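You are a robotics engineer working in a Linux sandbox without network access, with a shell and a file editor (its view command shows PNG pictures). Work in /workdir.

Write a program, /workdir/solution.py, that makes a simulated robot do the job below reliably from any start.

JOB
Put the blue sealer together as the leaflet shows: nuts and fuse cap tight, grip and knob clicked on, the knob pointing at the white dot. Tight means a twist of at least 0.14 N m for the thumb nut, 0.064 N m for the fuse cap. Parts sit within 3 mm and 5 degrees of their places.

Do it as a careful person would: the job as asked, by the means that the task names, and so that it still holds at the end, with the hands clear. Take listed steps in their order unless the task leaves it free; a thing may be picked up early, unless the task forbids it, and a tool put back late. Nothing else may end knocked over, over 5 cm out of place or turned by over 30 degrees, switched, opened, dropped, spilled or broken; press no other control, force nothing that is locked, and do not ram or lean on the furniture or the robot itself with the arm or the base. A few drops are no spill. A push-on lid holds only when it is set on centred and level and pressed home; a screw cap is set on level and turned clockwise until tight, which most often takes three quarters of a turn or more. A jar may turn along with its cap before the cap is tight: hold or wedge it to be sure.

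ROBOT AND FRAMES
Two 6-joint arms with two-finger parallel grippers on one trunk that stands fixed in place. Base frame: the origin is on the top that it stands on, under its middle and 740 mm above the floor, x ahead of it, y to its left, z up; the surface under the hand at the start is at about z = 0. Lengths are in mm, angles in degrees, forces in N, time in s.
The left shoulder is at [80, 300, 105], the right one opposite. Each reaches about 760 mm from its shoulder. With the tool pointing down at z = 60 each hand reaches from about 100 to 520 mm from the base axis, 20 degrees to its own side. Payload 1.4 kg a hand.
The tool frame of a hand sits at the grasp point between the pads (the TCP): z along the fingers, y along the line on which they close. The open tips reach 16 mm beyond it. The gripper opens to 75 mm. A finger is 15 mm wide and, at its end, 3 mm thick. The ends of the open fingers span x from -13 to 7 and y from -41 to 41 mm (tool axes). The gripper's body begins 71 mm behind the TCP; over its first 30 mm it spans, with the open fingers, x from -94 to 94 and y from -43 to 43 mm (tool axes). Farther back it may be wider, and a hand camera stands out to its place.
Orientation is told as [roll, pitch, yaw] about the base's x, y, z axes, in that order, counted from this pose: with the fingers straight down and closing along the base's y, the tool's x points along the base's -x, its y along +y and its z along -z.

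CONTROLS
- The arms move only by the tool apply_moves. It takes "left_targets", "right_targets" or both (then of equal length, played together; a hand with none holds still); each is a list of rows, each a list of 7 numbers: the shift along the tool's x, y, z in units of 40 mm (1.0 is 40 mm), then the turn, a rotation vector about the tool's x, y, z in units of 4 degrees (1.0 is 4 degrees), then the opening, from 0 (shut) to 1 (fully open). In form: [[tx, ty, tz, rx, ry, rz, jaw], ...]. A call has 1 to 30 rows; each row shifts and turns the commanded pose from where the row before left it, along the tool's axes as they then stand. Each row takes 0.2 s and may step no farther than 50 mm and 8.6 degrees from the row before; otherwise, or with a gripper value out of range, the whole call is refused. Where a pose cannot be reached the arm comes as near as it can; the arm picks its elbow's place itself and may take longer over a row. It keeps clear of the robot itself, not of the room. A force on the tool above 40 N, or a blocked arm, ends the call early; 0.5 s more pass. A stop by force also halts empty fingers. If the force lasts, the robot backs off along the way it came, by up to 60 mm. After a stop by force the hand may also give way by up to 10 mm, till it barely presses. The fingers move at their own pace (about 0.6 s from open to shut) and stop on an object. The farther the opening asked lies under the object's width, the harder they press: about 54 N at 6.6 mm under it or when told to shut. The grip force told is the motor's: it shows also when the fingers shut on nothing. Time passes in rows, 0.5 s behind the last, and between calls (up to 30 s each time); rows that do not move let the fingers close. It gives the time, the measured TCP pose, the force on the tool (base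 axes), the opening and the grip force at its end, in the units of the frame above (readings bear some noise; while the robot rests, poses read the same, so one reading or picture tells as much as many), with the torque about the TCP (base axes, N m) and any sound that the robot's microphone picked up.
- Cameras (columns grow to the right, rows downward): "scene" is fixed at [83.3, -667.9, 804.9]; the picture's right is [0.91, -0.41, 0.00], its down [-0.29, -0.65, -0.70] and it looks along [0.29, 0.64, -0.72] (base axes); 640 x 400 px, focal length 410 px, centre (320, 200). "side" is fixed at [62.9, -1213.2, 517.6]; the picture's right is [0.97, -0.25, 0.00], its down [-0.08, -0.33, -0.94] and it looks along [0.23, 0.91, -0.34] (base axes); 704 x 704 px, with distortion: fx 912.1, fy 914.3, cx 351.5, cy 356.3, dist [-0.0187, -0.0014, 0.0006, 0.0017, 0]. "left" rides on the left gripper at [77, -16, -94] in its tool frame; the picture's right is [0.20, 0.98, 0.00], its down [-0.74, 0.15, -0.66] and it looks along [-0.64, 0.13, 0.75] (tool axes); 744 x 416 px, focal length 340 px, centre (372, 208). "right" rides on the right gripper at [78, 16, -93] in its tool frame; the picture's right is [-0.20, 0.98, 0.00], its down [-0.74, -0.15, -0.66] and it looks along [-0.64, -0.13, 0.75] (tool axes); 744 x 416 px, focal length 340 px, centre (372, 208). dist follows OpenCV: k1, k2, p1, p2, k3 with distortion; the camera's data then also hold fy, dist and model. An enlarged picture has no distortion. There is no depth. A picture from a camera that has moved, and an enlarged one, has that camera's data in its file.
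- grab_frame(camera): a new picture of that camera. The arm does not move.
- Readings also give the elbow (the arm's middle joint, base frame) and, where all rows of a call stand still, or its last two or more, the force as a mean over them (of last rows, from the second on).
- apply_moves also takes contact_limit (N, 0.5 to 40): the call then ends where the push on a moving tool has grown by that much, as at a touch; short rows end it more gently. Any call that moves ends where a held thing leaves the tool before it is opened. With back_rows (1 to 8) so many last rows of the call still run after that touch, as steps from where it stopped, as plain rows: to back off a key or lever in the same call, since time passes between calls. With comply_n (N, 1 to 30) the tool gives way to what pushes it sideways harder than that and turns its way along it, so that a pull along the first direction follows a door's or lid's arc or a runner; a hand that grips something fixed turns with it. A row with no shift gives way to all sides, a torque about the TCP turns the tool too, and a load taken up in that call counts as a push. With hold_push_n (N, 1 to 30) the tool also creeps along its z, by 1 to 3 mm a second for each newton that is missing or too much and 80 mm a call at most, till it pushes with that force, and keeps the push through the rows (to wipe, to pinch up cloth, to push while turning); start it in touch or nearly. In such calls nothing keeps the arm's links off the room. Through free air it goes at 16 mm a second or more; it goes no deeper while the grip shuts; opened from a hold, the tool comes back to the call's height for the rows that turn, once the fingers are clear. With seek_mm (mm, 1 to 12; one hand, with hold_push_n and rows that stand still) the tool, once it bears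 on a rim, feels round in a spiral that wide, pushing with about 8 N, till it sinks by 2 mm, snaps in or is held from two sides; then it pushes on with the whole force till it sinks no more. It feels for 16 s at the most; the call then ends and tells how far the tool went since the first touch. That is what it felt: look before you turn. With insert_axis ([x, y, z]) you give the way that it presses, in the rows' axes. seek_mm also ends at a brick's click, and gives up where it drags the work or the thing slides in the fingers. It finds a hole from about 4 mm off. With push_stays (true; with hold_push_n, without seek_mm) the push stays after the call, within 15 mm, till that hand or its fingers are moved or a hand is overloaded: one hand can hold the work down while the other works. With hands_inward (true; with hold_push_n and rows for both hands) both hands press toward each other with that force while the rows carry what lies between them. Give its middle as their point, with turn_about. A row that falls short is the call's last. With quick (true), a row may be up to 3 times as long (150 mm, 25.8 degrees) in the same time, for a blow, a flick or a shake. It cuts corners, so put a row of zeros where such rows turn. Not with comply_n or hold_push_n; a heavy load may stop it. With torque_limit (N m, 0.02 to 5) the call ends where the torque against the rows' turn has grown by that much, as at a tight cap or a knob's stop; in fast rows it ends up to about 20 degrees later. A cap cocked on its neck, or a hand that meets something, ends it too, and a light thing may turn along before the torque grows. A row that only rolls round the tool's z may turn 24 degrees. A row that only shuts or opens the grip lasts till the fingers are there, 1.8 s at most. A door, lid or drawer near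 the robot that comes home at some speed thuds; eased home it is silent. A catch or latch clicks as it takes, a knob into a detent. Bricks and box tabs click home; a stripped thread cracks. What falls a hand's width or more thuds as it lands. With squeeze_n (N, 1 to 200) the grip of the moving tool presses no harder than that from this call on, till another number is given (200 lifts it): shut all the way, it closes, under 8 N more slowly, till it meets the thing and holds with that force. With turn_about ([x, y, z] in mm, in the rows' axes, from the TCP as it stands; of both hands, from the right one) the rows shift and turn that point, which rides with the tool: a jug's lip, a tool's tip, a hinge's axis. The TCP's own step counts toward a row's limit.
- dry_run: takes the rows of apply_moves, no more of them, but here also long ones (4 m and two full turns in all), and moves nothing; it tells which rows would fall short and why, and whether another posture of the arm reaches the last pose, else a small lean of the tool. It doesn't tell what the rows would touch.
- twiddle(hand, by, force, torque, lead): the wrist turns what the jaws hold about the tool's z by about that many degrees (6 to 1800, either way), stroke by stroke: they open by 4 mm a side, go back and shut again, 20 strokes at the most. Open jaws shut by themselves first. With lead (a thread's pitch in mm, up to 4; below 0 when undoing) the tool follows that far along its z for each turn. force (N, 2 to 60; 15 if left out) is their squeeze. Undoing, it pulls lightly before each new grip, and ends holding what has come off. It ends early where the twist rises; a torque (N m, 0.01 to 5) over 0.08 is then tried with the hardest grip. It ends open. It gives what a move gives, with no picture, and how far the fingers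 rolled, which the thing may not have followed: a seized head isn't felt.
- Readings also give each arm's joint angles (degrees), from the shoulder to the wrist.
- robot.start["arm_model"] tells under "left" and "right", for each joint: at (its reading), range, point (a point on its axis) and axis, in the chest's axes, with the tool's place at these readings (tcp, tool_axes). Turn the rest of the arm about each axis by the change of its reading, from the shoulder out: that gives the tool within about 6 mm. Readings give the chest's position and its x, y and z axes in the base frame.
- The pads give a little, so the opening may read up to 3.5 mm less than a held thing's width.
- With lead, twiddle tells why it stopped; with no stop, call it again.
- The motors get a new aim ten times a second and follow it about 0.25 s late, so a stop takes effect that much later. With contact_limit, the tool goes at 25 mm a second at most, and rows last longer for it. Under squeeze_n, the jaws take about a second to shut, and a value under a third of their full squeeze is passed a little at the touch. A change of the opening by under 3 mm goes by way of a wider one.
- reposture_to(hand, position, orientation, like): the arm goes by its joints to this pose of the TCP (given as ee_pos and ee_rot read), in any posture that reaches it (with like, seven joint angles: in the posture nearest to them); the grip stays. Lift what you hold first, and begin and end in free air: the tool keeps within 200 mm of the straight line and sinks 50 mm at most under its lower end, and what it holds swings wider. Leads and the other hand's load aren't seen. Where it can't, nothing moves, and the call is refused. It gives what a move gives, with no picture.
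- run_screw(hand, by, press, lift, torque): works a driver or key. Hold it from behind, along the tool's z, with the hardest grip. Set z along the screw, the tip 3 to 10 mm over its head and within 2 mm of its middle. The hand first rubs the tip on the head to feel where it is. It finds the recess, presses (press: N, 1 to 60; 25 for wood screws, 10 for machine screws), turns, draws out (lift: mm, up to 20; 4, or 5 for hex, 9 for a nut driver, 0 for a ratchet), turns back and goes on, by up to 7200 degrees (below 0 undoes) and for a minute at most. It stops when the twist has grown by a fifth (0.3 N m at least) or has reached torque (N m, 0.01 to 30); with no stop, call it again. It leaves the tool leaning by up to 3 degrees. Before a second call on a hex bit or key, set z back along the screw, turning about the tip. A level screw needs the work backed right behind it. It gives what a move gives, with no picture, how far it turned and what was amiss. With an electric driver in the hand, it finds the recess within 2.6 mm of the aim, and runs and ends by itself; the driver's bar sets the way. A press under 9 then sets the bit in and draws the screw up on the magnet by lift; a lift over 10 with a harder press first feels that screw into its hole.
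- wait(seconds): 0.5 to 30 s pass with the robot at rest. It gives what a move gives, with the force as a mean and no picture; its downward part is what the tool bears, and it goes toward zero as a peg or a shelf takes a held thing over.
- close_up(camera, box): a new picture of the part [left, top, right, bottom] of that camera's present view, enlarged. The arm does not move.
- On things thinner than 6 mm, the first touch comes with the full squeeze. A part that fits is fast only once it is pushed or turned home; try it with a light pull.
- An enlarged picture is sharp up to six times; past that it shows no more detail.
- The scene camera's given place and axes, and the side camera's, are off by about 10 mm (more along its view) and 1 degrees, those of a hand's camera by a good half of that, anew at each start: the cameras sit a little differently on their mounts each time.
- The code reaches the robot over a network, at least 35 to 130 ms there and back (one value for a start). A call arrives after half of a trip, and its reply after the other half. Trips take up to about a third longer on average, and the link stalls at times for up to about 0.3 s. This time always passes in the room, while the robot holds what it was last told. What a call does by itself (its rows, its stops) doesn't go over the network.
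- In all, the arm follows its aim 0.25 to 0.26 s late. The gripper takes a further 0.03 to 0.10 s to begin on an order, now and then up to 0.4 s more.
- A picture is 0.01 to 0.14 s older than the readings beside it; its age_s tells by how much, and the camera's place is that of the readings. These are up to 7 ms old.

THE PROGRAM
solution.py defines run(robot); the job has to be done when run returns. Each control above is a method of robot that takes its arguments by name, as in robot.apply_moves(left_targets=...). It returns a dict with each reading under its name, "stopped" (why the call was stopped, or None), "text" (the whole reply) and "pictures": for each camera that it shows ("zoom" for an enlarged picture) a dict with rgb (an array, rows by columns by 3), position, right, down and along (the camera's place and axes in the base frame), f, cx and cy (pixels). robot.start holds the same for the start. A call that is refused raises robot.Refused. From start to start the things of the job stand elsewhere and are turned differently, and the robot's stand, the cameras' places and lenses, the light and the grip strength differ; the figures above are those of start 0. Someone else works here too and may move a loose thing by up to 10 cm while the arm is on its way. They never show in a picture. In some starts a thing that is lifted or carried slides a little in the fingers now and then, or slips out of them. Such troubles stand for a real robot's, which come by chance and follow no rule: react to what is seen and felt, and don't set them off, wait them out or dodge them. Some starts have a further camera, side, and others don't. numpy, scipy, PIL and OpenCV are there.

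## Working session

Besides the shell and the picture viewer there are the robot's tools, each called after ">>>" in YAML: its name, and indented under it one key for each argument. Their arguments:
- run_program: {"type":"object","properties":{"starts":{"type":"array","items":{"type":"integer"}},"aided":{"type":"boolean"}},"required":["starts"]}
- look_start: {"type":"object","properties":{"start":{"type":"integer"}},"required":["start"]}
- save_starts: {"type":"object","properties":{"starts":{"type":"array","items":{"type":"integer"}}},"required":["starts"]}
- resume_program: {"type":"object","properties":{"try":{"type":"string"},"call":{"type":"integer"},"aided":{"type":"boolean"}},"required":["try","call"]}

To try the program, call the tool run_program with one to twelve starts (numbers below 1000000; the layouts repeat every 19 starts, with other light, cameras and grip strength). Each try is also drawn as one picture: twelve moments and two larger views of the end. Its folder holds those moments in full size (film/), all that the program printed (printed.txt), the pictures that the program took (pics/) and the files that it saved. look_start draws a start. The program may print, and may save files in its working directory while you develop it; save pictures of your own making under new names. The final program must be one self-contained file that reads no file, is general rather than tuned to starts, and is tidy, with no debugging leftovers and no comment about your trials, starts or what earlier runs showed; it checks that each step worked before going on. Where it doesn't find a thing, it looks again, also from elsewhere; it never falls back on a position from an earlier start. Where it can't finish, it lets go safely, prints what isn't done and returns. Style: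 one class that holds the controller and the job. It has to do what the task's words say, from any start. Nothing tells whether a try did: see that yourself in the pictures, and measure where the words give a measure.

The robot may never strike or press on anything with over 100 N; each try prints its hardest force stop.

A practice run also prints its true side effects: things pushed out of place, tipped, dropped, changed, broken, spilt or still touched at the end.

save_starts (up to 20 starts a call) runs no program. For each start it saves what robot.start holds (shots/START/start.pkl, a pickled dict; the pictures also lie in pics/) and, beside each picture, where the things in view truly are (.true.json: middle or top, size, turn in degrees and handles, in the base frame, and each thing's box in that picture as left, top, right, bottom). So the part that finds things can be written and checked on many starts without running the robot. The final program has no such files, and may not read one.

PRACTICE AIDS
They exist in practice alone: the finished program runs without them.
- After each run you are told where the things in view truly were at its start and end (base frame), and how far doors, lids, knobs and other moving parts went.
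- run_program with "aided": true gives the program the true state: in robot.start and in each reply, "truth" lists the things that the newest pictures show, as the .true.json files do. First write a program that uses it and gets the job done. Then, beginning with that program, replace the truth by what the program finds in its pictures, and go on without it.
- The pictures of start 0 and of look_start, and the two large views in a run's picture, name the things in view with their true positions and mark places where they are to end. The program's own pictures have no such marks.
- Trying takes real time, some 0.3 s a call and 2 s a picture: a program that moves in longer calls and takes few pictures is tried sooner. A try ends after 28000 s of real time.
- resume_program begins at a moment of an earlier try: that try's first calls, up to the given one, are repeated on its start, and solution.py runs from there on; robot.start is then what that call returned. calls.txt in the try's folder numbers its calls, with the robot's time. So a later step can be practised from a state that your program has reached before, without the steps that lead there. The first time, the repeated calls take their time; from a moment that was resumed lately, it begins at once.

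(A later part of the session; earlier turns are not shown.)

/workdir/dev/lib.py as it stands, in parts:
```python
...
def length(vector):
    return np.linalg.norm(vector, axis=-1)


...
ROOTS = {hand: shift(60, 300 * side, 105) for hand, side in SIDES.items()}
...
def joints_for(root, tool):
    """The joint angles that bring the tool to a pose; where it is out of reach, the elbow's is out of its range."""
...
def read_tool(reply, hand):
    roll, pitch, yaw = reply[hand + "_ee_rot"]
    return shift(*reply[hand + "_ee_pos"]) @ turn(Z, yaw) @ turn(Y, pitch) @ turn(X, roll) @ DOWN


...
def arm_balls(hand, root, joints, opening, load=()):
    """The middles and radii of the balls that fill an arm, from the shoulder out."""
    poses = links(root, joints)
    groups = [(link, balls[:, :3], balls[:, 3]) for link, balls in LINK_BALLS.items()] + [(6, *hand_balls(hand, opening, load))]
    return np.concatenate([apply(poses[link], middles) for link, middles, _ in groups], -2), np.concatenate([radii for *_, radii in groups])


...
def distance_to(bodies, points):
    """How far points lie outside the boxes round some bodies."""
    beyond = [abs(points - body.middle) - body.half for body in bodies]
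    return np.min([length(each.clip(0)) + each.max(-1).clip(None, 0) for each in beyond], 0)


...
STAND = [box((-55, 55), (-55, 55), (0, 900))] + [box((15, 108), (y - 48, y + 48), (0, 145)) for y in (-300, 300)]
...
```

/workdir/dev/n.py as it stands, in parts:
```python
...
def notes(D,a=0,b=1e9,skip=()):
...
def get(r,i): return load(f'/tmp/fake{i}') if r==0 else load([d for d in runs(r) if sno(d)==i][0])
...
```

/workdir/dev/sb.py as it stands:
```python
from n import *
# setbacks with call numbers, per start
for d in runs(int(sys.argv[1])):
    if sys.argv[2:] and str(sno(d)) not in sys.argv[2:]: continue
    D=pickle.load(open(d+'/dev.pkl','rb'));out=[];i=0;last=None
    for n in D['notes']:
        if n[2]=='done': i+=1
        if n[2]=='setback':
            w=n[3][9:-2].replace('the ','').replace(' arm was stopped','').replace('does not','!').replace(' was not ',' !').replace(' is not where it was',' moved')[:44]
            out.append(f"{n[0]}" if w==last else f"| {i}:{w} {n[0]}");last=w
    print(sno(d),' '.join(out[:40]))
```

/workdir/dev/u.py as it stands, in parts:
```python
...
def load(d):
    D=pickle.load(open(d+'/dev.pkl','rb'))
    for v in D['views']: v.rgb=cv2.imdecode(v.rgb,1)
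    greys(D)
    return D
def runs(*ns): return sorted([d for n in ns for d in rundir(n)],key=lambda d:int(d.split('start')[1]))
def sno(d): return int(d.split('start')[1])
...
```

```bash
cd /workdir/dev; export OMP_NUM_THREADS=1; cat > p4.py <<'E'
from n import *
D=get(22,23)
notes(D,1110,1152,('base',))
for i,(name,k,rep) in enumerate(D['log'],1):
    if 1114<=i<=1150 and name=='apply_moves':
        h='left' if 'left_targets' in k else 'right'
        print(i,h[0],np.round(rep[h+'_ee_pos']),np.round(rep[h+'_ee_rot']),np.round(rep[h+'_joint angles']),np.round(rep[h+'_elbow']),np.round(rep[h+'_wrist_force']),np.round(np.sum(np.array(k[h+'_targets'])[:,:3],0)*40), [x for x in rep if not x.startswith(('left','right','chest')) and x not in('time','text','stopped','pictures')])
E
python p4.py | cut -c1-220
```

```text
1112 1619 inspect pressure arm 0.77 [ 0.7  0.2  0.2  0.  -0.  -0.1] [0.24, 0.74]
1112 1619 done pressure arm True
1115 1630 examined hinge pin [0.59] [105.4 123.7   6.7] [-0.1  0.   1. ]
1115 1630 plan hinge pin left 5.79 False False 0.99 True
1117 1636 before hinge pin 0.67 [-1.2 -0.6 -0.3 -0.   0.4  0.3] 1117
   arr | 3.5 0.4
1122 1645 table 8.23 -0.44
   arr | 1.2
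1126 1650 gripped hinge pin 0.1 [-0.4 -0.3  0.5 -0.1  0.1 -0. ]
1126 1650 setback Setback('the hinge pin was not caught')
1138 1674 guess hinge pin
1138 1674 examined hinge pin [0.81] [103.  123.4   6.7] [-0.1  0.   1. ]
1138 1674 plan hinge pin left 6.64 False False 0.98 True
1140 1683 before hinge pin 0.79 [-0.5 -0.3  0.  -0.   0.2 -0.2] 1140
   arr | 3.2 0.6
1145 1692 table 8.0 0.01
   arr | 0.2
1149 1697 gripped hinge pin 0.3 [ 0.1 -0.6  0.1 -0.  -0.1 -0.1]
1149 1697 setback Setback('the hinge pin was not caught')
1114 l [130. 162.  99.] [ 10.   0. -14.] [ 59. -12.   0. 122.  77.  97.  45.] [ 40. 329. 365.] [ 1. -1. -0.] [ 215. -153.   56.] ['truth']
1116 l [114. 119.  74.] [ -4.   6. -16.] [ 58.  -9.   0. 126.  65.  82.  42.] [ 48. 316. 364.] [0. 0. 1.] [  1. -52.  23.] ['truth']
1118 l [112. 116.  46.] [ -5.   7. -16.] [ 58.  -7.   0. 131.  58.  82.  42.] [ 53. 310. 369.] [ 0. -1.  0.] [-1. -0. 28.] ['truth']
1119 l [110. 115.  36.] [ -5.   7. -16.] [ 59.  -6.   0. 133.  55.  82.  43.] [ 55. 304. 366.] [-1. -1. -0.] [-0. -1. 10.] ['truth']
1120 l [111. 118.  39.] [ -5.   7. -17.] [ 58.  -6.   0. 132.  56.  81.  41.] [ 53. 308. 367.] [0. 0. 1.] [ 1.  2. -3.] ['truth']
1121 l [110. 117.  30.] [ -5.   7. -18.] [ 58.  -6.   0. 134.  54.  81.  41.] [ 58. 305. 370.] [-0.  0.  0.] [ 0. -0. 10.] ['truth']
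1122 l [107. 117.  27.] [ -6.   8. -17.] [ 58.  -5.   0. 135.  53.  80.  41.] [ 58. 304. 368.] [ 1.  1. 15.] [-4.  3. 17.] ['truth']
1123 l [109. 119.  56.] [ -5.   7. -18.] [ 58.  -8.   0. 130.  60.  81.  41.] [ 48. 316. 368.] [ 1.  0. -1.] [  6.  -6. -49.] ['truth']
1124 l [108. 117.  45.] [ -5.   7. -18.] [ 58.  -7.   0. 132.  58.  81.  41.] [ 54. 312. 368.] [ 0. -1.  1.] [ 1.  2. 16.] ['truth']
1125 l [107. 116.  35.] [ -5.   7. -17.] [ 59.  -6.   0. 133.  55.  81.  42.] [ 53. 308. 366.] [1. 0. 0.] [-0.  1. 10.] ['truth']
1126 l [107. 116.  35.] [ -5.   7. -17.] [ 59.  -6.   0. 133.  55.  81.  42.] [ 57. 306. 366.] [ 1. -0.  1.] [-0.  0.  0.] ['truth']
1127 l [107. 116.  35.] [ -5.   8. -17.] [ 59.  -6.   0. 133.  55.  81.  42.] [ 54. 307. 370.] [-0.  1.  1.] [-0.  0.  0.] ['truth']
1128 l [108. 119.  48.] [ -5.   8. -17.] [ 58.  -7.   0. 131.  59.  81.  41.] [ 53. 310. 365.] [-1.  0. -0.] [ -2.  -2. -20.] ['truth']
1129 l [111. 123.  75.] [ -5.   8. -17.] [ 57. -10.   0. 127.  66.  81.  40.] [ 45. 323. 367.] [-0.  1. -1.] [  2.   2. -27.] ['truth']
1130 l [110. 124.  94.] [ -5.   8. -17.] [ 57. -11.   0. 123.  70.  81.  40.] [ 43. 324. 364.] [-0. -1. -1.] [  5.  -1. -19.] ['truth']
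1131 l [148. 103. 224.] [-36.  24.  19.] [ 27. -28.   0. 117.  75.  50.  60.] [-30. 349. 339.] [-0.  1. -0.] [  -3.  -70. -118.] ['truth']
1133 l [200. 130. 167.] [-26.  17.   4.] [ 22.  -7.   0. 110.  79.  59.  30.] [ 50. 301. 368.] [-0. -1.  0.] [-76.  35.  30.] ['truth']
1135 l [187.  88. 114.] [-38.  24. -10.] [ 28.   4.   0. 118.  66.  46.  23.] [ 91. 284. 369.] [-0.  0.  0.] [ -3. -11.  66.] ['truth']
1137 l [203. 177.  92.] [ -16.  -35. -106.] [ 22.  -7.   0. 122.  80.  55. -93.] [ 48. 308. 367.] [ 0. -0.  1.] [ 74.  66. -37.] ['truth']
1139 l [118. 115.  77.] [ -6.  11. -18.] [ 55.  -4.   0. 123.  67.  79.  37.] [ 59. 302. 367.] [ 0.  0. -0.] [-39. -99.  62.] ['truth']
1141 l [111. 114.  47.] [ -5.  12. -18.] [ 57.  -2.   0. 128.  60.  79.  39.] [ 65. 295. 368.] [-0. -0.  0.] [ 0. -1. 29.] ['truth']
1142 l [110. 114.  37.] [ -5.  12. -18.] [ 57.  -1.   0. 130.  58.  79.  39.] [ 68. 288. 368.] [-0. -1.  0.] [-2.  1.  9.] ['truth']
1143 l [109. 116.  40.] [ -5.  12. -19.] [ 57.  -2.   0. 130.  59.  78.  38.] [ 64. 292. 368.] [ 0. -0. -0.] [ 2.  2. -3.] ['truth']
1144 l [107. 115.  31.] [ -5.  12. -19.] [ 57.  -1.   0. 131.  56.  78.  38.] [ 66. 287. 369.] [0. 0. 1.] [ 1. -0. 10.] ['truth']
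1145 l [102. 116.  29.] [ -6.  14. -19.] [ 57.  -0.   0. 132.  56.  76.  38.] [ 68. 283. 370.] [ 2.  1. 15.] [-5.  2. 17.] ['truth']
1146 l [108. 118.  56.] [ -5.  13. -19.] [ 56.  -4.   0. 128.  63.  78.  37.] [ 62. 297. 368.] [ 0. -0. -2.] [  6.  -3. -48.] ['truth']
1147 l [108. 116.  46.] [ -5.  12. -19.] [ 57.  -3.   0. 129.  60.  79.  38.] [ 64. 292. 370.] [0. 0. 1.] [ 2.  0. 16.] ['truth']
1148 l [106. 116.  37.] [ -5.  12. -19.] [ 58.  -2.   0. 131.  58.  78.  38.] [ 64. 292. 369.] [1. 0. 0.] [ 1. -1. 10.] ['truth']
1149 l [106. 116.  37.] [ -5.  12. -19.] [ 58.  -2.   0. 131.  58.  78.  39.] [ 66. 289. 367.] [0. 0. 0.] [0. 0. 0.] ['truth']
1150 l [105. 116.  36.] [ -5.  12. -19.] [ 58.  -2.   0. 131.  58.  78.  39.] [ 65. 292. 368.] [-0. -0. -0.] [0. 0. 0.] ['truth']
```

```bash
cd /workdir/dev; export OMP_NUM_THREADS=1; cat > p4.py <<'E'
from n import *
D=get(22,23)
for i,(name,k,rep) in enumerate(D['log'],1):
    if (1176<=i<=1186 or 1232<=i<=1237 or 1262<=i<=1268 or 1278<=i<=1284 or 1326<=i<=1330) and name=='apply_moves':
        h='left' if 'left_targets' in k else 'right'
        j=joints_for(ROOTS[h],read_tool(rep,h))
        m,rad=arm_balls(h,ROOTS[h],j[None],rep[h+'_grip_width'],())
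        dd=(distance_to(STAND[:1],m[0])-rad)
        print(i,h[0],np.round(rep[h+'_ee_pos']),np.round(rep[h+'_ee_rot']),np.round(j),np.round(rep[h+'_wrist_force']),15+dd[15:].argmin(),round(dd[15:].min()),round(dd[6:15].min()), [(x,rep[x]) for x in rep if not x.startswith(('left','right','chest')) and x not in('time','text','stopped','pictures','truth')],(rep['stopped'] or '')[:90])
E
python p4.py | cut -c1-330
```

```text
1176 l [105. 121.  99.] [ -5.  12. -21.] [-57.  -7.  30. -17. -12.  36.] [-0.  1. -1.] 23 49 96 [] 
1177 l [125. 127. 194.] [-41.  11.  11.] [-26. -39.  37. -19. -38.  48.] [ 0. -0.  1.] 60 82 183 [] 
1179 l [143. 165. 165.] [-20.   7.  24.] [-26. -34.  34. -11. -18.  53.] [-0.  1. -1.] 22 80 184 [('the left forearm leant on something, up to 12 N', '')] 
1181 l [131. 157. 131.] [-17.   5. -42.] [-45. -13.  27. -10. -17.   3.] [1. 0. 2.] 63 84 136 [] 
1183 l [114. 131. 165.] [-33.   4.  -8.] [-36. -31.  35. -17. -31.  33.] [-1.  0.  0.] 60 60 162 [('the left forearm leant on something, up to 15 N', ''), ('stops so far', 1), ('stopped in row 8 (left hand)', 'the arm was blocked (forearm on something outside); the commanded pose is now the measured one')] stopped in row 8 (left
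1184 l [147. 118. 150.] [-43.  29. -11.] [-23.  -5.  33. -11. -48.  17.] [-1. -0. -1.] 60 91 187 [('stops so far', 1)] 
1186 l [202. 135. 142.] [-8. 12. 32.] [-28. -11.  24. -14. -15.  61.] [ 0.  0. -0.] 22 89 179 [('stops so far', 1)] 
1232 l [ 82. 131.  34.] [ -5.  -2. -35.] [-71. -17.  50. -38.  -3.  36.] [-0.  0.  0.] 23 46 42 [('stops so far', 1)] 
1233 l [ 83. 133.  48.] [ -6.  -2. -35.] [-70. -19.  48. -34.  -3.  36.] [-0. -1. -1.] 23 48 45 [('stops so far', 1)] 
1234 l [ 84. 138.  75.] [ -6.  -2. -35.] [-70. -21.  43. -27.  -3.  35.] [ 0. -1. -1.] 23 54 48 [('stops so far', 1)] 
1235 l [ 84. 140.  96.] [ -6.  -3. -35.] [-70. -22.  39. -22.  -3.  35.] [ 0.  1. -2.] 23 55 48 [('stops so far', 1)] 
1236 l [105. 135. 117.] [-14.  -4. -21.] [-57. -27.  38. -22.  -9.  37.] [ 0.  0. -0.] 84 49 96 [('the left forearm leant on something, up to 15 N', ''), ('stops so far', 2), ('stopped in row 5 (left hand)', 'the arm was blocked; the commanded pose is now the measured one')] stopped in row 5 (left hand): the arm was blocked; the
1237 l [204.  46. 150.] [-8. 23. 25.] [-40.   5.  10. -14. -24.  66.] [-0.  1. -1.] 22 96 153 [('stops so far', 2)] 
1263 l [126. 118. 109.] [-18.  24. -22.] [-44.   1.  26. -12. -25.  22.] [0. 0. 0.] 60 56 140 [('stops so far', 2)] 
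1265 l [140. 158. 100.] [ -17.  -19. -113.] [-49. -14.  33. -12. -24. -68.] [1. 0. 0.] 88 58 124 [('stops so far', 2)] 
1267 l [ 96. 154.  78.] [-10.  -5. -40.] [-62. -27.  46. -27.  -7.  22.] [-1.  0. -0.] 85 64 78 [('the left forearm leant on something, up to 26 N', ''), ('stops so far', 3), ('stopped in row 13 (left hand)', 'the arm was blocked; the commanded pose is now the measured one')] stopped in row 13 (left hand): the arm was blocked; t
1268 l [139. 118.  93.] [-20.  24.   9.] [-32. -12.  42. -27. -31.  44.] [-2.  0. -0.] 22 70 170 [('stops so far', 3)] 
1278 l [ 75. 140.  28.] [-16.   3. -46.] [-63. -15.  52. -39. -16.  18.] [ 4.  2. 19.] 83 55 75 [('stops so far', 3)] 
1279 l [ 75. 147.  52.] [-16.   3. -46.] [-62. -19.  49. -32. -16.  17.] [-1.  1. -2.] 27 58 77 [('stops so far', 3)] 
1280 l [ 74. 145.  43.] [-16.   3. -46.] [-63. -18.  50. -35. -16.  18.] [ 0. -1.  0.] 27 57 75 [('stops so far', 3)] 
1281 l [ 73. 144.  43.] [-16.   3. -46.] [-63. -17.  50. -35. -16.  18.] [-0. -0. -0.] 27 55 73 [('stops so far', 3)] 
1282 l [ 72. 142.  33.] [-16.   3. -46.] [-64. -16.  52. -38. -16.  18.] [0. 0. 1.] 27 54 71 [('stops so far', 3)] 
1283 l [ 72. 144.  32.] [-16.   3. -46.] [-64. -16.  52. -38. -16.  18.] [ 1. -0.  1.] 27 54 71 [('stops so far', 3)] 
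1284 l [142. 139. 130.] [-30.  20. -13.] [-28.  -9.  33. -13. -34.  17.] [-2. -1. -1.] 60 87 179 [('stops so far', 3)] 
1326 l [187. 303. 243.] [  1. -37.  -2.] [  1. -46.  17.  -8.  -1.  -3.] [ 0. -1.  0.] 84 208 202 [('stops so far', 3)] 
1327 r [517.  26. 172.] [ 42.  -9. -10.] [ 25.  57. -71. -20.  28. -40.] [-1. -0.  0.] 22 339 219 [('stops so far', 3)] 
1329 r [517.  27. 174.] [ 42. -10. -10.] [ 25.  58. -72. -19.  28. -40.] [-1.  0. -0.] 22 339 219 [('stops so far', 3)] 
1330 l [186. 303. 243.] [  1. -37.  -2.] [  1. -46.  17.  -8.  -1.  -3.] [ 0. -1.  1.] 84 208 202 [('stops so far', 3)] 
```

```bash
cd /workdir/dev; export OMP_NUM_THREADS=1; cat > p4.py <<'E'
from n import *
for r in (22,21,20):
  for d in runs(r):
    try: D=load(d)
    except Exception: continue
    for i,(name,k,rep) in enumerate(D['log'],1):
        if name!='apply_moves' or 'left_ee_pos' not in rep: continue
        ks=[(x,rep[x]) for x in rep if 'itself' in x or 'itself' in str(rep[x]) and x!='text' or 'clear' in x or 'own' in x or 'reach' in x]
        if ks:
            h='left' if 'left_targets' in k else 'right'
            j=joints_for(ROOTS[h],read_tool(rep,h))
            m,rad=arm_balls(h,ROOTS[h],j[None],rep[h+'_grip_width'],())
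            dd=(distance_to(STAND[:1],m[0])-rad)
            print(r,sno(d),i,h[0],np.round(rep[h+'_ee_pos']),np.round(j),15+dd[15:].argmin(),round(dd[15:].min()),round(dd[6:15].min()),str(ks)[:170])
E
python p4.py | cut -c1-290 | head -60; python sb.py 22 19 21 22
```

```text
22 19 546 r [ 598. -221.  184.] [   0.   55.  -74.   -2.   11. -100.] 26 501 289 [('right hand out of reach, approached as far as the arm can', 'row 4 (row 4: joint 4 at its end (1 is at the shoulder); short by 9.0 mm and 1.0 degrees)')]
22 21 1497 l [206. 352. 702.] [ 24. -32. -28. -70.   6.  42.] 15 210 140 [('left hand out of reach, approached as far as the arm can', "row 22 (row 22: the arm can't take that pose from this posture; short by 11.0 mm and 1.0 degrees)")]
22 23 1329 r [517.  27. 174.] [ 25.  58. -72. -19.  28. -40.] 22 339 219 [('right hand out of reach, approached as far as the arm can', "row 1 (row 1: the arm can't take that pose from this posture; short by 7.0 mm and 5.0 degrees)")]
22 24 555 r [ 532. -117.   77.] [ 21.  64. -73.  -5.   2.   7.] 22 370 242 [('right hand out of reach, approached as far as the arm can', 'row 1 (row 1: joint 4 at its end (1 is at the shoulder); short by 4.0 mm and 0.0 degrees)')]
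22 25 501 r [ 584. -242.   46.] [  8.  68. -75.  -5. -17. -57.] 22 458 295 [('right hand out of reach, approached as far as the arm can', 'row 2 (row 2: joint 4 at its end (1 is at the shoulder); short by 9.0 mm and 0.0 degrees)')]
22 26 383 l [197. 181. 583.] [-44. -15. -65. -10.  15.  54.] 22 89 195 [('left hand out of reach, approached as far as the arm can', "row 19 (row 19: the arm can't take that pose from this posture; short by 24.0 mm and 3.0 degrees)")]
22 26 436 l [224. 272. 605.] [175. -11. -40. 154.  10. 159.] 27 173 203 [('left hand out of reach, approached as far as the arm can', "row 24 (row 24: the arm can't take that pose from this posture; short by 18.0 mm and 3.0 degrees)")]
22 27 583 r [548. -73. 154.] [ 25.  54. -70. -11. -11. -47.] 22 365 214 [('right hand out of reach, approached as far as the arm can', "row 1 (row 1: the arm can't take that pose from this posture; short by 17.0 mm and 7.0 degrees)")]
22 28 499 l [593.  35.  76.] [-33.  67. -73. -24.  11. -55.] 15 420 205 [('left hand out of reach, approached as far as the arm can', "row 1 (row 1: the arm can't take that pose from this posture; short by 14.0 mm and 1.0 degrees)")]
22 29 160 l [409. 243.  77.] [ -4.  15.   8. -23.   4. 109.] 26 351 224 [('left hand out of reach, approached as far as the arm can', 'row 3 (row 3: joint 6 at its end (1 is at the shoulder); short by 2.0 mm and 3.0 degrees)')]
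22 29 162 l [406. 245.  80.] [ -4.  15.   7. -21.   4. 113.] 26 350 224 [('left hand out of reach, approached as far as the arm can', 'row 1 (row 1: joint 6 at its end (1 is at the shoulder); short by 4.0 mm and 2.0 degrees)')]
22 29 341 l [426. 152. 161.] [-16.  29. -31.  -3.  -0.  65.] 22 302 211 [('left hand out of reach, approached as far as the arm can', 'row 4 (row 4: joint 4 at its end (1 is at the shoulder); short by 2.0 mm and 4.0 degrees)')]
22 30 596 r [492.  -6.  62.] [ 34.  66. -74.  -8.   5.  20.] 22 341 197 [('right hand out of reach, approached as far as the arm can', 'row 1 (row 1: joint 4 at its end (1 is at the shoulder); short by 15.0 mm and 3.0 degrees)')]
22 30 1435 l [ 57. 142.  67.] [-70. -18.  44. -24.  -8.  55.] 84 37 48 [('left hand out of reach, approached as far as the arm can', "row 3 (row 3: the arm would meet the robot's body; short by 6.0 mm and 0.0 degrees)")]
22 30 1459 l [ 53. 149.  76.] [-72. -20.  44. -21.  -6.  57.] 85 42 40 [('left hand out of reach, approached as far as the arm can', "row 4 (row 4: the arm would meet the robot's body; short by 6.0 mm and 0.0 degrees)")]
22 30 1482 l [ 44. 171. 232.] [-138.  -64.   31.  -14.   18.  -53.] 31 76 163 [('left hand out of reach, approached as far as the arm can', "row 9 (row 9: the arm can't take that pose from this posture; short by 4.0 mm and 1.0 degrees)")]
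22 30 1485 r [476.  46. 313.] [ 45.  39. -69. -18.  -1.  76.] 15 271 139 [('right hand out of reach, approached as far as the arm can', "row 17 (row 17: the arm can't take that pose from this posture; short by 25.0 mm and 4.0 degrees)")]
21 0 562 l [ 299. -100.  101.] [ -68.   31.  -15.  -24.   10. -115.] 27 127 59 [('left hand out of reach, approached as far as the arm can', 'row 7 (row 7: the arm would meet the other arm; short by 5.0 mm and 1.0 degrees)')]
21 0 567 l [ 299. -100.  101.] [ -68.   30.  -15.  -24.   10. -115.] 27 127 59 [('left hand out of reach, approached as far as the arm can', 'row 1 (row 1: the arm would meet the other arm; short by 9.0 mm and 2.0 degrees)')]
21 2 29 l [231. 258. 592.] [ 19. -16. -63. -14. -46. -48.] 27 158 168 [('left hand out of reach, approached as far as the arm can', "row 20 (row 20: the arm can't take that pose from this posture; short by 37.0 mm and 5.0 degrees)")]
21 9 235 l [197. 465.  60.] [ 49. -42.  63. -60.   3.   7.] 22 287 101 [('left hand out of reach, approached as far as the arm can', "row 23 (row 23: the arm would meet the robot's body; short by 20.0 mm and 5.0 degrees)")]
21 9 241 l [144. 418.  27.] [ 30. -57.  71. -43.  29.  36.] 22 226 118 [('left hand out of reach, approached as far as the arm can', "row 2 (row 2: the arm would meet the robot's body; short by 8.0 mm and 0.0 degrees)")]
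21 9 243 l [144. 418.  29.] [ 30. -57.  71. -43.  30.  36.] 22 226 118 [('left hand out of reach, approached as far as the arm can', "row 1 (row 1: the arm would meet the robot's body; short by 7.0 mm and 1.0 degrees)")]
21 9 245 l [145. 418.  29.] [ 30. -57.  71. -43.  29.  36.] 22 226 118 [('left hand out of reach, approached as far as the arm can', "row 1 (row 1: the arm would meet the robot's body; short by 6.0 mm and 1.0 degrees)")]
21 9 430 l [198. 356. 413.] [  3. -38. -18.  -6.  28.  46.] 22 184 199 [('left hand out of reach, approached as far as the arm can', 'row 9 (row 9: joint 4 at its end (1 is at the shoulder); short by 14.0 mm and 2.0 degrees)')]
21 10 456 l [208. 272.  64.] [-12. -29.  49. -31.  -6. -30.] 27 214 201 [('left hand out of reach, approached as far as the arm can', "row 1 (row 1: the arm would meet the robot's body; short by 4.0 mm and 1.0 degrees)")]
21 13 3 r [ 397. -294.  146.] [  1.  26. -23.  -2.   0.  -1.] 22 324 244 [('right hand out of reach, approached as far as the arm can', 'row 1 (row 1: joint 4 at its end (1 is at the shoulder); short by 5.0 mm and 0.0 degrees)')]
21 13 147 l [  93. -168.   66.] [-77.  42. -26. -19.  -9.  91.] 26 68 19 [('left hand out of reach, approached as far as the arm can', "row 3 (row 3: the arm would meet the robot's body; short by 6.0 mm and 0.0 degrees)")]
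21 13 148 l [  89. -167.   65.] [-78.  41. -25. -20.  -9.  91.] 26 65 16 [('left hand out of reach, approached as far as the arm can', "row 1 (row 1: the arm would meet the robot's body; short by 6.0 mm and 2.0 degrees)")]
21 16 352 l [166. 273.  91.] [-43. -18.  42. -11.   9. -36.] 27 130 144 [('left hand out of reach, approached as far as the arm can', "row 13 (row 13: the arm would meet the robot's body; short by 9.0 mm and 6.0 degrees)")]
21 16 372 l [169. 253.  96.] [ 23. -22.  47. -10. -20.  48.] 22 180 183 [('left hand out of reach, approached as far as the arm can', "row 9 (row 9: the arm would meet the robot's body; short by 11.0 mm and 3.0 degrees)")]
21 16 374 l [160. 244.  77.] [ 18. -24.  52. -14. -18.  52.] 22 165 187 [('left hand out of reach, approached as far as the arm can', "row 4 (row 4: the arm would meet the robot's body; short by 6.0 mm and 1.0 degrees)")]
21 16 375 l [160. 241.  71.] [ 16. -24.  53. -16. -18.  53.] 22 161 189 [('left hand out of reach, approached as far as the arm can', "row 1 (row 1: the arm would meet the robot's body; short by 3.0 mm and 1.0 degrees)")]
21 16 376 l [160. 240.  70.] [ 16. -24.  53. -16. -18.  53.] 22 160 190 [('left hand out of reach, approached as far as the arm can', "row 1 (row 1: the arm would meet the robot's body; short by 15.0 mm and 3.0 degrees)")]
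21 16 384 l [175. 303.  78.] [ 23. -26.  46. -16.  -3.  49.] 22 187 176 [('left hand out of reach, approached as far as the arm can', "row 2 (row 2: the arm would meet the robot's body; short by 3.0 mm and 0.0 degrees)")]
20 13 3 r [ 398. -295.  147.] [  1.  27. -23.  -2.   0.  -1.] 22 325 244 [('right hand out of reach, approached as far as the arm can', 'row 1 (row 1: joint 4 at its end (1 is at the shoulder); short by 5.0 mm and 0.0 degrees)')]
20 16 232 l [165. 272.  92.] [-43. -19.  42. -11.  10. -30.] 27 133 144 [('left hand out of reach, approached as far as the arm can', "row 12 (row 12: the arm would meet the robot's body; short by 4.0 mm and 4.0 degrees)")]
19 | 3:thumb nut slipped out of left hand 285 | 6:right: out of reach 546 | 11:there is no place to look from 938 | 14:base !made out 1229
21 | 0:insulating bar ! sit right 154 | 4:strip cover moved 494 | 13:hinge pin !caught 1261 1320 | 13:hinge pin could not be taken in a way that s 1399 | 13:left: out of reach 1497
22 | 2:thumb nut moved 153 | 3:base !made out 294 | 3:right: stopped in row 19 (right hand): arm w 331
```

```bash
cd /workdir/dev; export OMP_NUM_THREADS=1; cat > p4.py <<'E'
from n import *
out=[]
for r in (22,21,20):
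  for d in runs(r):
    try: D=load(d)
    except Exception: continue
    for i,(name,k,rep) in enumerate(D['log'],1):
        if name!='apply_moves' or 'left_ee_pos' not in rep: continue
        body=any("robot's body" in str(rep[x]) for x in rep if x!='text')
        h='left' if 'left_targets' in k else 'right'
        j=joints_for(ROOTS[h],read_tool(rep,h))
        m,rad=arm_balls(h,ROOTS[h],j[None],rep[h+'_grip_width'],())
        dd=length(m[0,:,:2])-rad
        b=15+dd[15:].argmin();a=6+dd[6:15].argmin()
        if min(dd[b],dd[a])<110: out.append((min(dd[b],dd[a]),body,r,sno(d),i,h[0],np.round(rep[h+'_ee_pos']),b,round(dd[b]),m[0,b].round(),a,round(dd[a]),m[0,a].round()))
out.sort(key=lambda o:o[0])
seen=set()
for o in out:
    key=(o[1],o[2],o[3],o[4]//8)
    if key in seen: continue
    seen.add(key);print(*o[1:])
E
python p4.py | cut -c1-290 | head -40; python - <<'E'
import json,glob
t=json.load(open(glob.glob('/workdir/shots/0/pics/*scene*.true.json')[0]))
print([x['name'] for x in t] if isinstance(t,list) else t.keys())
E
```

```text
False 21 10 492 l [107.   4.  52.] 84 54 [ 66.   2. 110.] 12 66 [106.   4. 296.]
False 21 10 486 l [110.   4.  57.] 84 57 [ 69.   1. 115.] 12 68 [108.   4. 301.]
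False 21 10 499 l [107.  11. 111.] 23 57 [ 69.  21. 184.] 12 65 [105.   9. 355.]
False 21 10 525 l [111.   9.  59.] 84 59 [ 71.   1. 118.] 12 72 [111.   9. 304.]
False 21 10 519 l [113.   5.  76.] 84 60 [ 72.  -2. 135.] 12 74 [113.   9. 320.]
False 21 10 528 l [114.   4.  30.] 23 61 [ 75.   9. 103.] 12 74 [113.   6. 275.]
False 21 0 393 l [108.  32.  90.] 86 61 [ 73.   2. 160.] 12 75 [105.  45. 334.]
False 21 0 400 l [106.  21.  56.] 27 64 [ 73. -40. 155.] 12 67 [102.  33. 300.]
False 21 3 591 l [ 89. 102.  49.] 27 64 [ 77.  32. 145.] 14 66 [105.  22. 234.]
False 21 3 595 l [ 89. 104.  50.] 27 65 [ 77.  33. 146.] 14 66 [105.  23. 235.]
False 21 13 173 l [130.  33.  90.] 86 70 [ 82.  -4. 152.] 12 81 [120.   6. 333.]
False 21 0 740 r [150.  76.  32.] 23 120 [121.  60. 108.] 8 76 [111. -33. 341.]
False 22 19 1040 l [107.  92.  44.] 27 77 [ 95.  12. 133.] 13 86 [128.  15. 217.]
False 21 13 179 l [129.  30.  44.] 27 78 [ 87. -44. 129.] 11 77 [111.  36. 308.]
False 21 13 162 l [  85. -169.   40.] 26 138 [  75. -133.  113.] 8 78 [114.  28. 337.]
False 22 21 1591 r [148.  61.  29.] 22 78 [100.  -8. 127.] 8 99 [130. -49. 345.]
False 22 21 1592 r [148.  64.  27.] 22 78 [100.  -5. 125.] 8 99 [131. -47. 343.]
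False 22 19 1039 l [109.  92.  66.] 27 79 [ 97.  12. 155.] 13 88 [129.  15. 240.]
False 22 30 1513 l [ 52. 154.  27.] 27 99 [97. 68. 98.] 14 81 [116.  41. 179.]
False 22 30 1509 l [ 52. 154.  18.] 27 100 [97. 68. 90.] 14 81 [116.  41. 171.]
False 21 13 149 l [  89. -167.   65.] 26 140 [  86. -129.  139.] 8 81 [120.  19. 341.]
True 21 13 148 l [  89. -167.   65.] 26 140 [  86. -129.  138.] 8 81 [120.  19. 341.]
False 21 13 159 l [  90. -167.   68.] 26 137 [  79. -130.  141.] 8 81 [116.  37. 350.]
False 21 0 600 l [ 253. -102.   99.] 27 148 [147. -78. 152.] 8 82 [120.  22. 346.]
False 21 0 610 l [ 254. -103.   99.] 27 149 [148. -80. 152.] 8 83 [121.  20. 345.]
False 21 15 245 r [127. -83.  26.] 27 83 [102.  -0. 110.] 12 96 [128. -46. 268.]
False 21 0 618 l [ 254. -102.   99.] 27 149 [148. -79. 152.] 8 83 [122.  21. 345.]
False 20 5 361 l [141.  68.  21.] 27 85 [103. -14. 100.] 11 100 [133.  44. 284.]
False 21 0 599 l [ 253. -100.   90.] 27 149 [149. -77. 145.] 8 85 [123.  20. 343.]
False 22 19 1141 l [ 251. -103.  101.] 15 140 [148. -93. 243.] 9 85 [121.  30. 354.]
False 21 15 228 l [196. -87. 128.] 27 85 [102. -20. 163.] 12 95 [119.  63. 306.]
False 20 5 373 r [137.  69.  26.] 23 94 [103.  36.  94.] 11 87 [125. -22. 288.]
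False 22 19 1148 l [ 253. -100.  100.] 15 140 [150. -90. 242.] 9 87 [123.  32. 354.]
False 20 5 359 l [141.  71.  54.] 27 87 [106. -11. 134.] 11 104 [135.  51. 313.]
False 20 5 376 r [138.  66.  65.] 23 95 [104.  34. 133.] 11 88 [125. -24. 322.]
False 21 0 458 l [ 257. -102.   99.] 15 142 [152. -90. 240.] 9 88 [124.  33. 353.]
False 21 0 465 l [ 256. -101.  102.] 15 141 [152. -88. 243.] 9 89 [124.  36. 355.]
False 21 0 391 l [152.  19.  95.] 22 89 [104.  38. 214.] 9 172 [185. 103. 365.]
False 21 8 186 r [192. 173. 118.] 22 135 [ 76. 138. 161.] 10 90 [130. -13. 357.]
False 22 22 1180 l [110.  85.  56.] 22 91 [ 64.  92. 176.] 10 153 [173.  86. 318.]
dict_keys(['time_s', 'things'])
```

View /workdir/start0/pics/000_side.png

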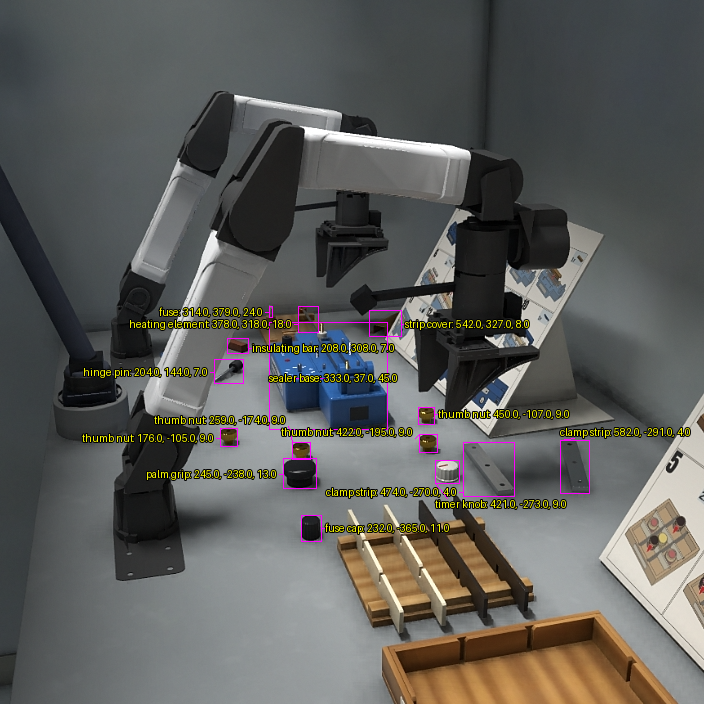

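```bash
cd /workdir/dev; export OMP_NUM_THREADS=1; cat > p4.py <<'E'
from n import *
out=[]
for r in (22,21,20):
  for d in runs(r):
    try: D=load(d)
    except Exception: continue
    for i,(name,k,rep) in enumerate(D['log'],1):
        if name!='apply_moves' or 'left_ee_pos' not in rep: continue
        body=any("robot's body" in str(rep[x]) for x in rep if x!='text')
        h='left' if 'left_targets' in k else 'right'
        j=joints_for(ROOTS[h],read_tool(rep,h))
        m,rad=arm_balls(h,ROOTS[h],j[None],rep[h+'_grip_width'],());m=m[0]
        own=(length(m[15:,None]-m[None,:6])-rad[15:,None]-rad[:6]);o=np.unravel_index(own.argmin(),own.shape)
        sh=distance_to(STAND[1:],m[15:])-rad[15:]
        dd=length(m[:,:2])-rad;b=6+dd[6:].argmin()
        bx=distance_to(STAND[:1],m)-rad;c=6+bx[6:].argmin()
        if body or (r==22 and sno(d)==30 and 1430<i<1520 and rep[h+'_ee_pos'][0]<70): print(body,r,sno(d),i,h[0],np.round(rep[h+'_ee_pos']),np.round(j),'own',15+o[0],o[1],round(own.min()),'sh',15+sh.argmin(),round(sh.min()),'axis',b,round(dd[b]),m[b].round(),'box',c,round(bx[c]),m[c].round())
E
python p4.py | cut -c1-290 | head -50
```

```text
False 22 30 1433 l [ 57. 141.  76.] [-70. -18.  43. -22.  -8.  54.] own 55 0 53 sh 55 52 axis 84 96 [ 55.  92. 137.] box 84 25 [ 55.  92. 137.]
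True 22 30 1435 l [ 57. 142.  67.] [-70. -18.  44. -24.  -8.  55.] own 26 0 62 sh 55 61 axis 84 107 [ 58. 104. 127.] box 84 37 [ 58. 104. 127.]
False 22 30 1436 l [ 53. 145.  45.] [-72. -17.  49. -29.  -7.  55.] own 26 0 61 sh 55 59 axis 84 107 [ 52. 107. 105.] box 85 38 [ 73. 102. 103.]
False 22 30 1437 l [ 52. 145.  46.] [-72. -17.  49. -29.  -7.  56.] own 26 0 61 sh 55 59 axis 84 106 [ 51. 107. 106.] box 85 38 [ 72. 102. 104.]
False 22 30 1438 l [ 50. 145.  48.] [-72. -18.  49. -28.  -7.  56.] own 26 0 60 sh 55 59 axis 84 106 [ 49. 107. 109.] box 85 38 [ 70. 102. 106.]
False 22 30 1439 l [ 50. 144.  44.] [-72. -17.  50. -30.  -7.  56.] own 26 0 62 sh 55 60 axis 84 105 [ 49. 106. 104.] box 85 37 [ 70. 102. 102.]
False 22 30 1440 l [ 46. 147.  45.] [-72. -17.  50. -29.  -8.  56.] own 26 0 60 sh 26 59 axis 14 107 [135.  64. 198.] box 13 37 [129.  84. 199.]
False 22 30 1454 l [-68. 183. 133.] [-139.  -15.   25.  -10.   12.   45.] own 51 0 87 sh 47 74 axis 59 100 [-41. 104. 214.] box 59 37 [-41. 104. 214.]
False 22 30 1456 l [ 62. 136. 107.] [-72. -25.  38. -18.  -4.  56.] own 55 0 59 sh 55 55 axis 84 98 [ 54.  96. 172.] box 84 29 [ 54.  96. 172.]
False 22 30 1457 l [ 56. 146.  86.] [-71. -20.  41. -18.  -6.  56.] own 55 0 50 sh 55 49 axis 84 100 [ 53.  99. 146.] box 84 32 [ 53.  99. 146.]
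True 22 30 1459 l [ 53. 149.  76.] [-72. -20.  44. -21.  -6.  57.] own 55 0 56 sh 55 56 axis 84 110 [ 52. 110. 136.] box 13 40 [130.  88. 233.]
False 22 30 1469 l [-36. 151. 190.] [-114.  -51.   37.  -25.    5.   63.] own 55 0 85 sh 51 66 axis 88 100 [  6. 112. 291.] box 88 45 [  6. 112. 291.]
False 22 30 1471 l [  7. 155.  70.] [-137.  -12.   43.  -21.   14.  -43.] own 22 1 57 sh 23 49 axis 55 113 [-13. 124. 129.] box 55 57 [-13. 124. 129.]
False 22 30 1473 l [ 14. 155.  56.] [-136.  -12.   46.  -25.   15.  -45.] own 22 0 56 sh 84 45 axis 55 109 [ -7. 121. 115.] box 55 54 [ -7. 121. 115.]
False 22 30 1474 l [ 18. 152.  47.] [-135.  -11.   48.  -28.   16.  -46.] own 22 0 56 sh 84 46 axis 55 107 [ -4. 119. 106.] box 14 52 [-125.  118.  180.]
False 22 30 1475 l [ 19. 152.  48.] [-135.  -11.   48.  -27.   16.  -46.] own 22 0 57 sh 84 47 axis 55 106 [ -3. 118. 106.] box 14 49 [-123.  116.  180.]
False 22 30 1476 l [ 18. 153.  47.] [-135.  -11.   48.  -27.   16.  -46.] own 22 0 57 sh 84 46 axis 55 107 [ -4. 119. 106.] box 14 51 [-125.  117.  179.]
False 22 30 1477 l [ 18. 153.  47.] [-135.  -12.   48.  -27.   15.  -46.] own 22 0 56 sh 84 46 axis 55 108 [ -4. 119. 106.] box 14 51 [-124.  118.  181.]
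False 22 30 1478 l [ 18. 153.  47.] [-135.  -11.   48.  -27.   15.  -46.] own 22 0 56 sh 84 46 axis 55 107 [ -4. 119. 106.] box 14 51 [-124.  117.  180.]
False 22 30 1479 l [ 18. 153.  49.] [-136.  -11.   48.  -27.   16.  -46.] own 22 0 57 sh 84 46 axis 55 108 [ -5. 120. 107.] box 55 53 [ -5. 120. 107.]
False 22 30 1480 l [ 19. 151.  44.] [-135.  -11.   49.  -29.   16.  -47.] own 22 0 57 sh 84 47 axis 55 107 [ -4. 118. 103.] box 14 51 [-123.  118.  177.]
False 22 30 1481 l [ 26. 156.  44.] [-135.  -11.   50.  -27.   16.  -47.] own 23 0 54 sh 23 45 axis 26 114 [  4. 129. 119.] box 14 50 [-120.  120.  172.]
False 22 30 1482 l [ 44. 171. 232.] [-138.  -64.   31.  -14.   18.  -53.] own 84 0 78 sh 76 73 axis 34 138 [ 39. 134. 251.] box 31 76 [ 47. 133. 249.]
False 22 30 1502 l [ 62. 146.  76.] [-75. -13.  39. -21.  -6.  31.] own 22 0 63 sh 22 58 axis 14 94 [131.  38. 230.] box 86 25 [ 76.  85. 132.]
False 22 30 1504 l [ 58. 153.  60.] [-75. -13.  43. -24.  -5.  32.] own 22 0 57 sh 22 48 axis 14 92 [127.  41. 211.] box 13 25 [122.  63. 214.]
False 22 30 1505 l [ 58. 155.  50.] [-76. -13.  45. -26.  -5.  32.] own 22 0 54 sh 22 44 axis 14 91 [126.  43. 201.] box 13 24 [120.  64. 203.]
False 22 30 1506 l [ 55. 150.  46.] [-77. -12.  45. -28.  -4.  33.] own 22 0 57 sh 22 46 axis 14 82 [118.  38. 200.] box 13 17 [113.  60. 202.]
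False 22 30 1507 l [ 56. 151.  47.] [-77. -12.  45. -27.  -5.  33.] own 22 0 57 sh 22 46 axis 14 83 [119.  38. 200.] box 13 18 [114.  60. 202.]
False 22 30 1508 l [ 53. 155.  26.] [-78. -11.  49. -33.  -5.  33.] own 22 0 54 sh 22 42 axis 14 82 [117.  42. 179.] box 13 16 [112.  64. 181.]
False 22 30 1509 l [ 52. 154.  18.] [-78. -10.  50. -35.  -5.  34.] own 22 0 56 sh 22 43 axis 14 81 [116.  41. 171.] box 13 15 [111.  63. 173.]
False 22 30 1510 l [ 58. 150.  58.] [-76. -13.  43. -25.  -5.  32.] own 22 0 58 sh 22 48 axis 14 87 [123.  39. 211.] box 13 21 [118.  60. 213.]
False 22 30 1511 l [ 56. 152.  47.] [-77. -12.  45. -27.  -5.  33.] own 22 0 56 sh 22 45 axis 14 85 [120.  39. 200.] box 13 19 [115.  60. 202.]
False 22 30 1512 l [ 53. 154.  27.] [-78. -11.  49. -33.  -5.  34.] own 22 0 55 sh 22 43 axis 14 81 [116.  41. 179.] box 13 15 [112.  62. 182.]
False 22 30 1513 l [ 52. 154.  27.] [-78. -11.  49. -33.  -5.  34.] own 22 0 56 sh 22 44 axis 14 81 [116.  41. 179.] box 13 14 [111.  62. 181.]
False 22 30 1514 l [ 54. 152.  44.] [-78. -12.  46. -28.  -5.  34.] own 22 0 57 sh 22 45 axis 14 82 [117.  40. 197.] box 13 16 [112.  62. 199.]
False 22 30 1515 l [ 54. 151.  70.] [-78. -14.  41. -22.  -5.  34.] own 26 0 61 sh 22 53 axis 14 82 [117.  40. 224.] box 13 16 [112.  62. 226.]
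True 21 9 235 l [197. 465.  60.] [ 49. -42.  63. -60.   3.   7.] own 22 0 50 sh 22 11 axis 6 158 [-30. 196. 356.] box 6 101 [-30. 196. 356.]
True 21 9 241 l [144. 418.  27.] [ 30. -57.  71. -43.  29.  36.] own 20 0 36 sh 22 -1 axis 6 189 [-102.  206.  307.] box 6 118 [-102.  206.  307.]
True 21 9 243 l [144. 418.  29.] [ 30. -57.  71. -43.  30.  36.] own 20 0 36 sh 21 0 axis 6 190 [-102.  206.  307.] box 6 118 [-102.  206.  307.]
True 21 9 245 l [145. 418.  29.] [ 30. -57.  71. -43.  29.  36.] own 20 0 36 sh 21 0 axis 6 189 [-102.  205.  306.] box 6 118 [-102.  205.  306.]
True 21 10 456 l [208. 272.  64.] [-12. -29.  49. -31.  -6. -30.] own 22 0 6 sh 22 -6 axis 8 266 [ 49. 302. 364.] box 9 201 [ 87. 294. 351.]
True 21 13 147 l [  93. -168.   66.] [-77.  42. -26. -19.  -9.  91.] own 15 5 191 sh 23 44 axis 8 84 [123.  17. 339.] box 7 19 [114.  56. 350.]
True 21 13 148 l [  89. -167.   65.] [-78.  41. -25. -20.  -9.  91.] own 15 5 192 sh 23 46 axis 8 81 [120.  19. 341.] box 7 16 [111.  58. 352.]
True 21 16 352 l [166. 273.  91.] [-43. -18.  42. -11.   9. -36.] own 22 1 28 sh 84 21 axis 27 208 [154. 167. 147.] box 27 130 [154. 167. 147.]
True 21 16 372 l [169. 253.  96.] [ 23. -22.  47. -10. -20.  48.] own 55 0 22 sh 55 19 axis 6 238 [ 10. 278. 404.] box 22 180 [173. 219. 221.]
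True 21 16 374 l [160. 244.  77.] [ 18. -24.  52. -14. -18.  52.] own 26 0 21 sh 26 15 axis 22 242 [166. 205. 200.] box 22 165 [166. 205. 200.]
True 21 16 375 l [160. 241.  71.] [ 16. -24.  53. -16. -18.  53.] own 26 0 22 sh 26 15 axis 22 238 [164. 201. 194.] box 22 161 [164. 201. 194.]
True 21 16 376 l [160. 240.  70.] [ 16. -24.  53. -16. -18.  53.] own 26 0 22 sh 26 15 axis 22 237 [164. 201. 192.] box 22 160 [164. 201. 192.]
True 21 16 384 l [175. 303.  78.] [ 23. -26.  46. -16.  -3.  49.] own 26 0 29 sh 26 25 axis 6 231 [-10. 271. 398.] box 6 176 [-10. 271. 398.]
True 20 16 232 l [165. 272.  92.] [-43. -19.  42. -11.  10. -30.] own 22 1 17 sh 23 19 axis 27 211 [159. 165. 147.] box 27 133 [159. 165. 147.]
```

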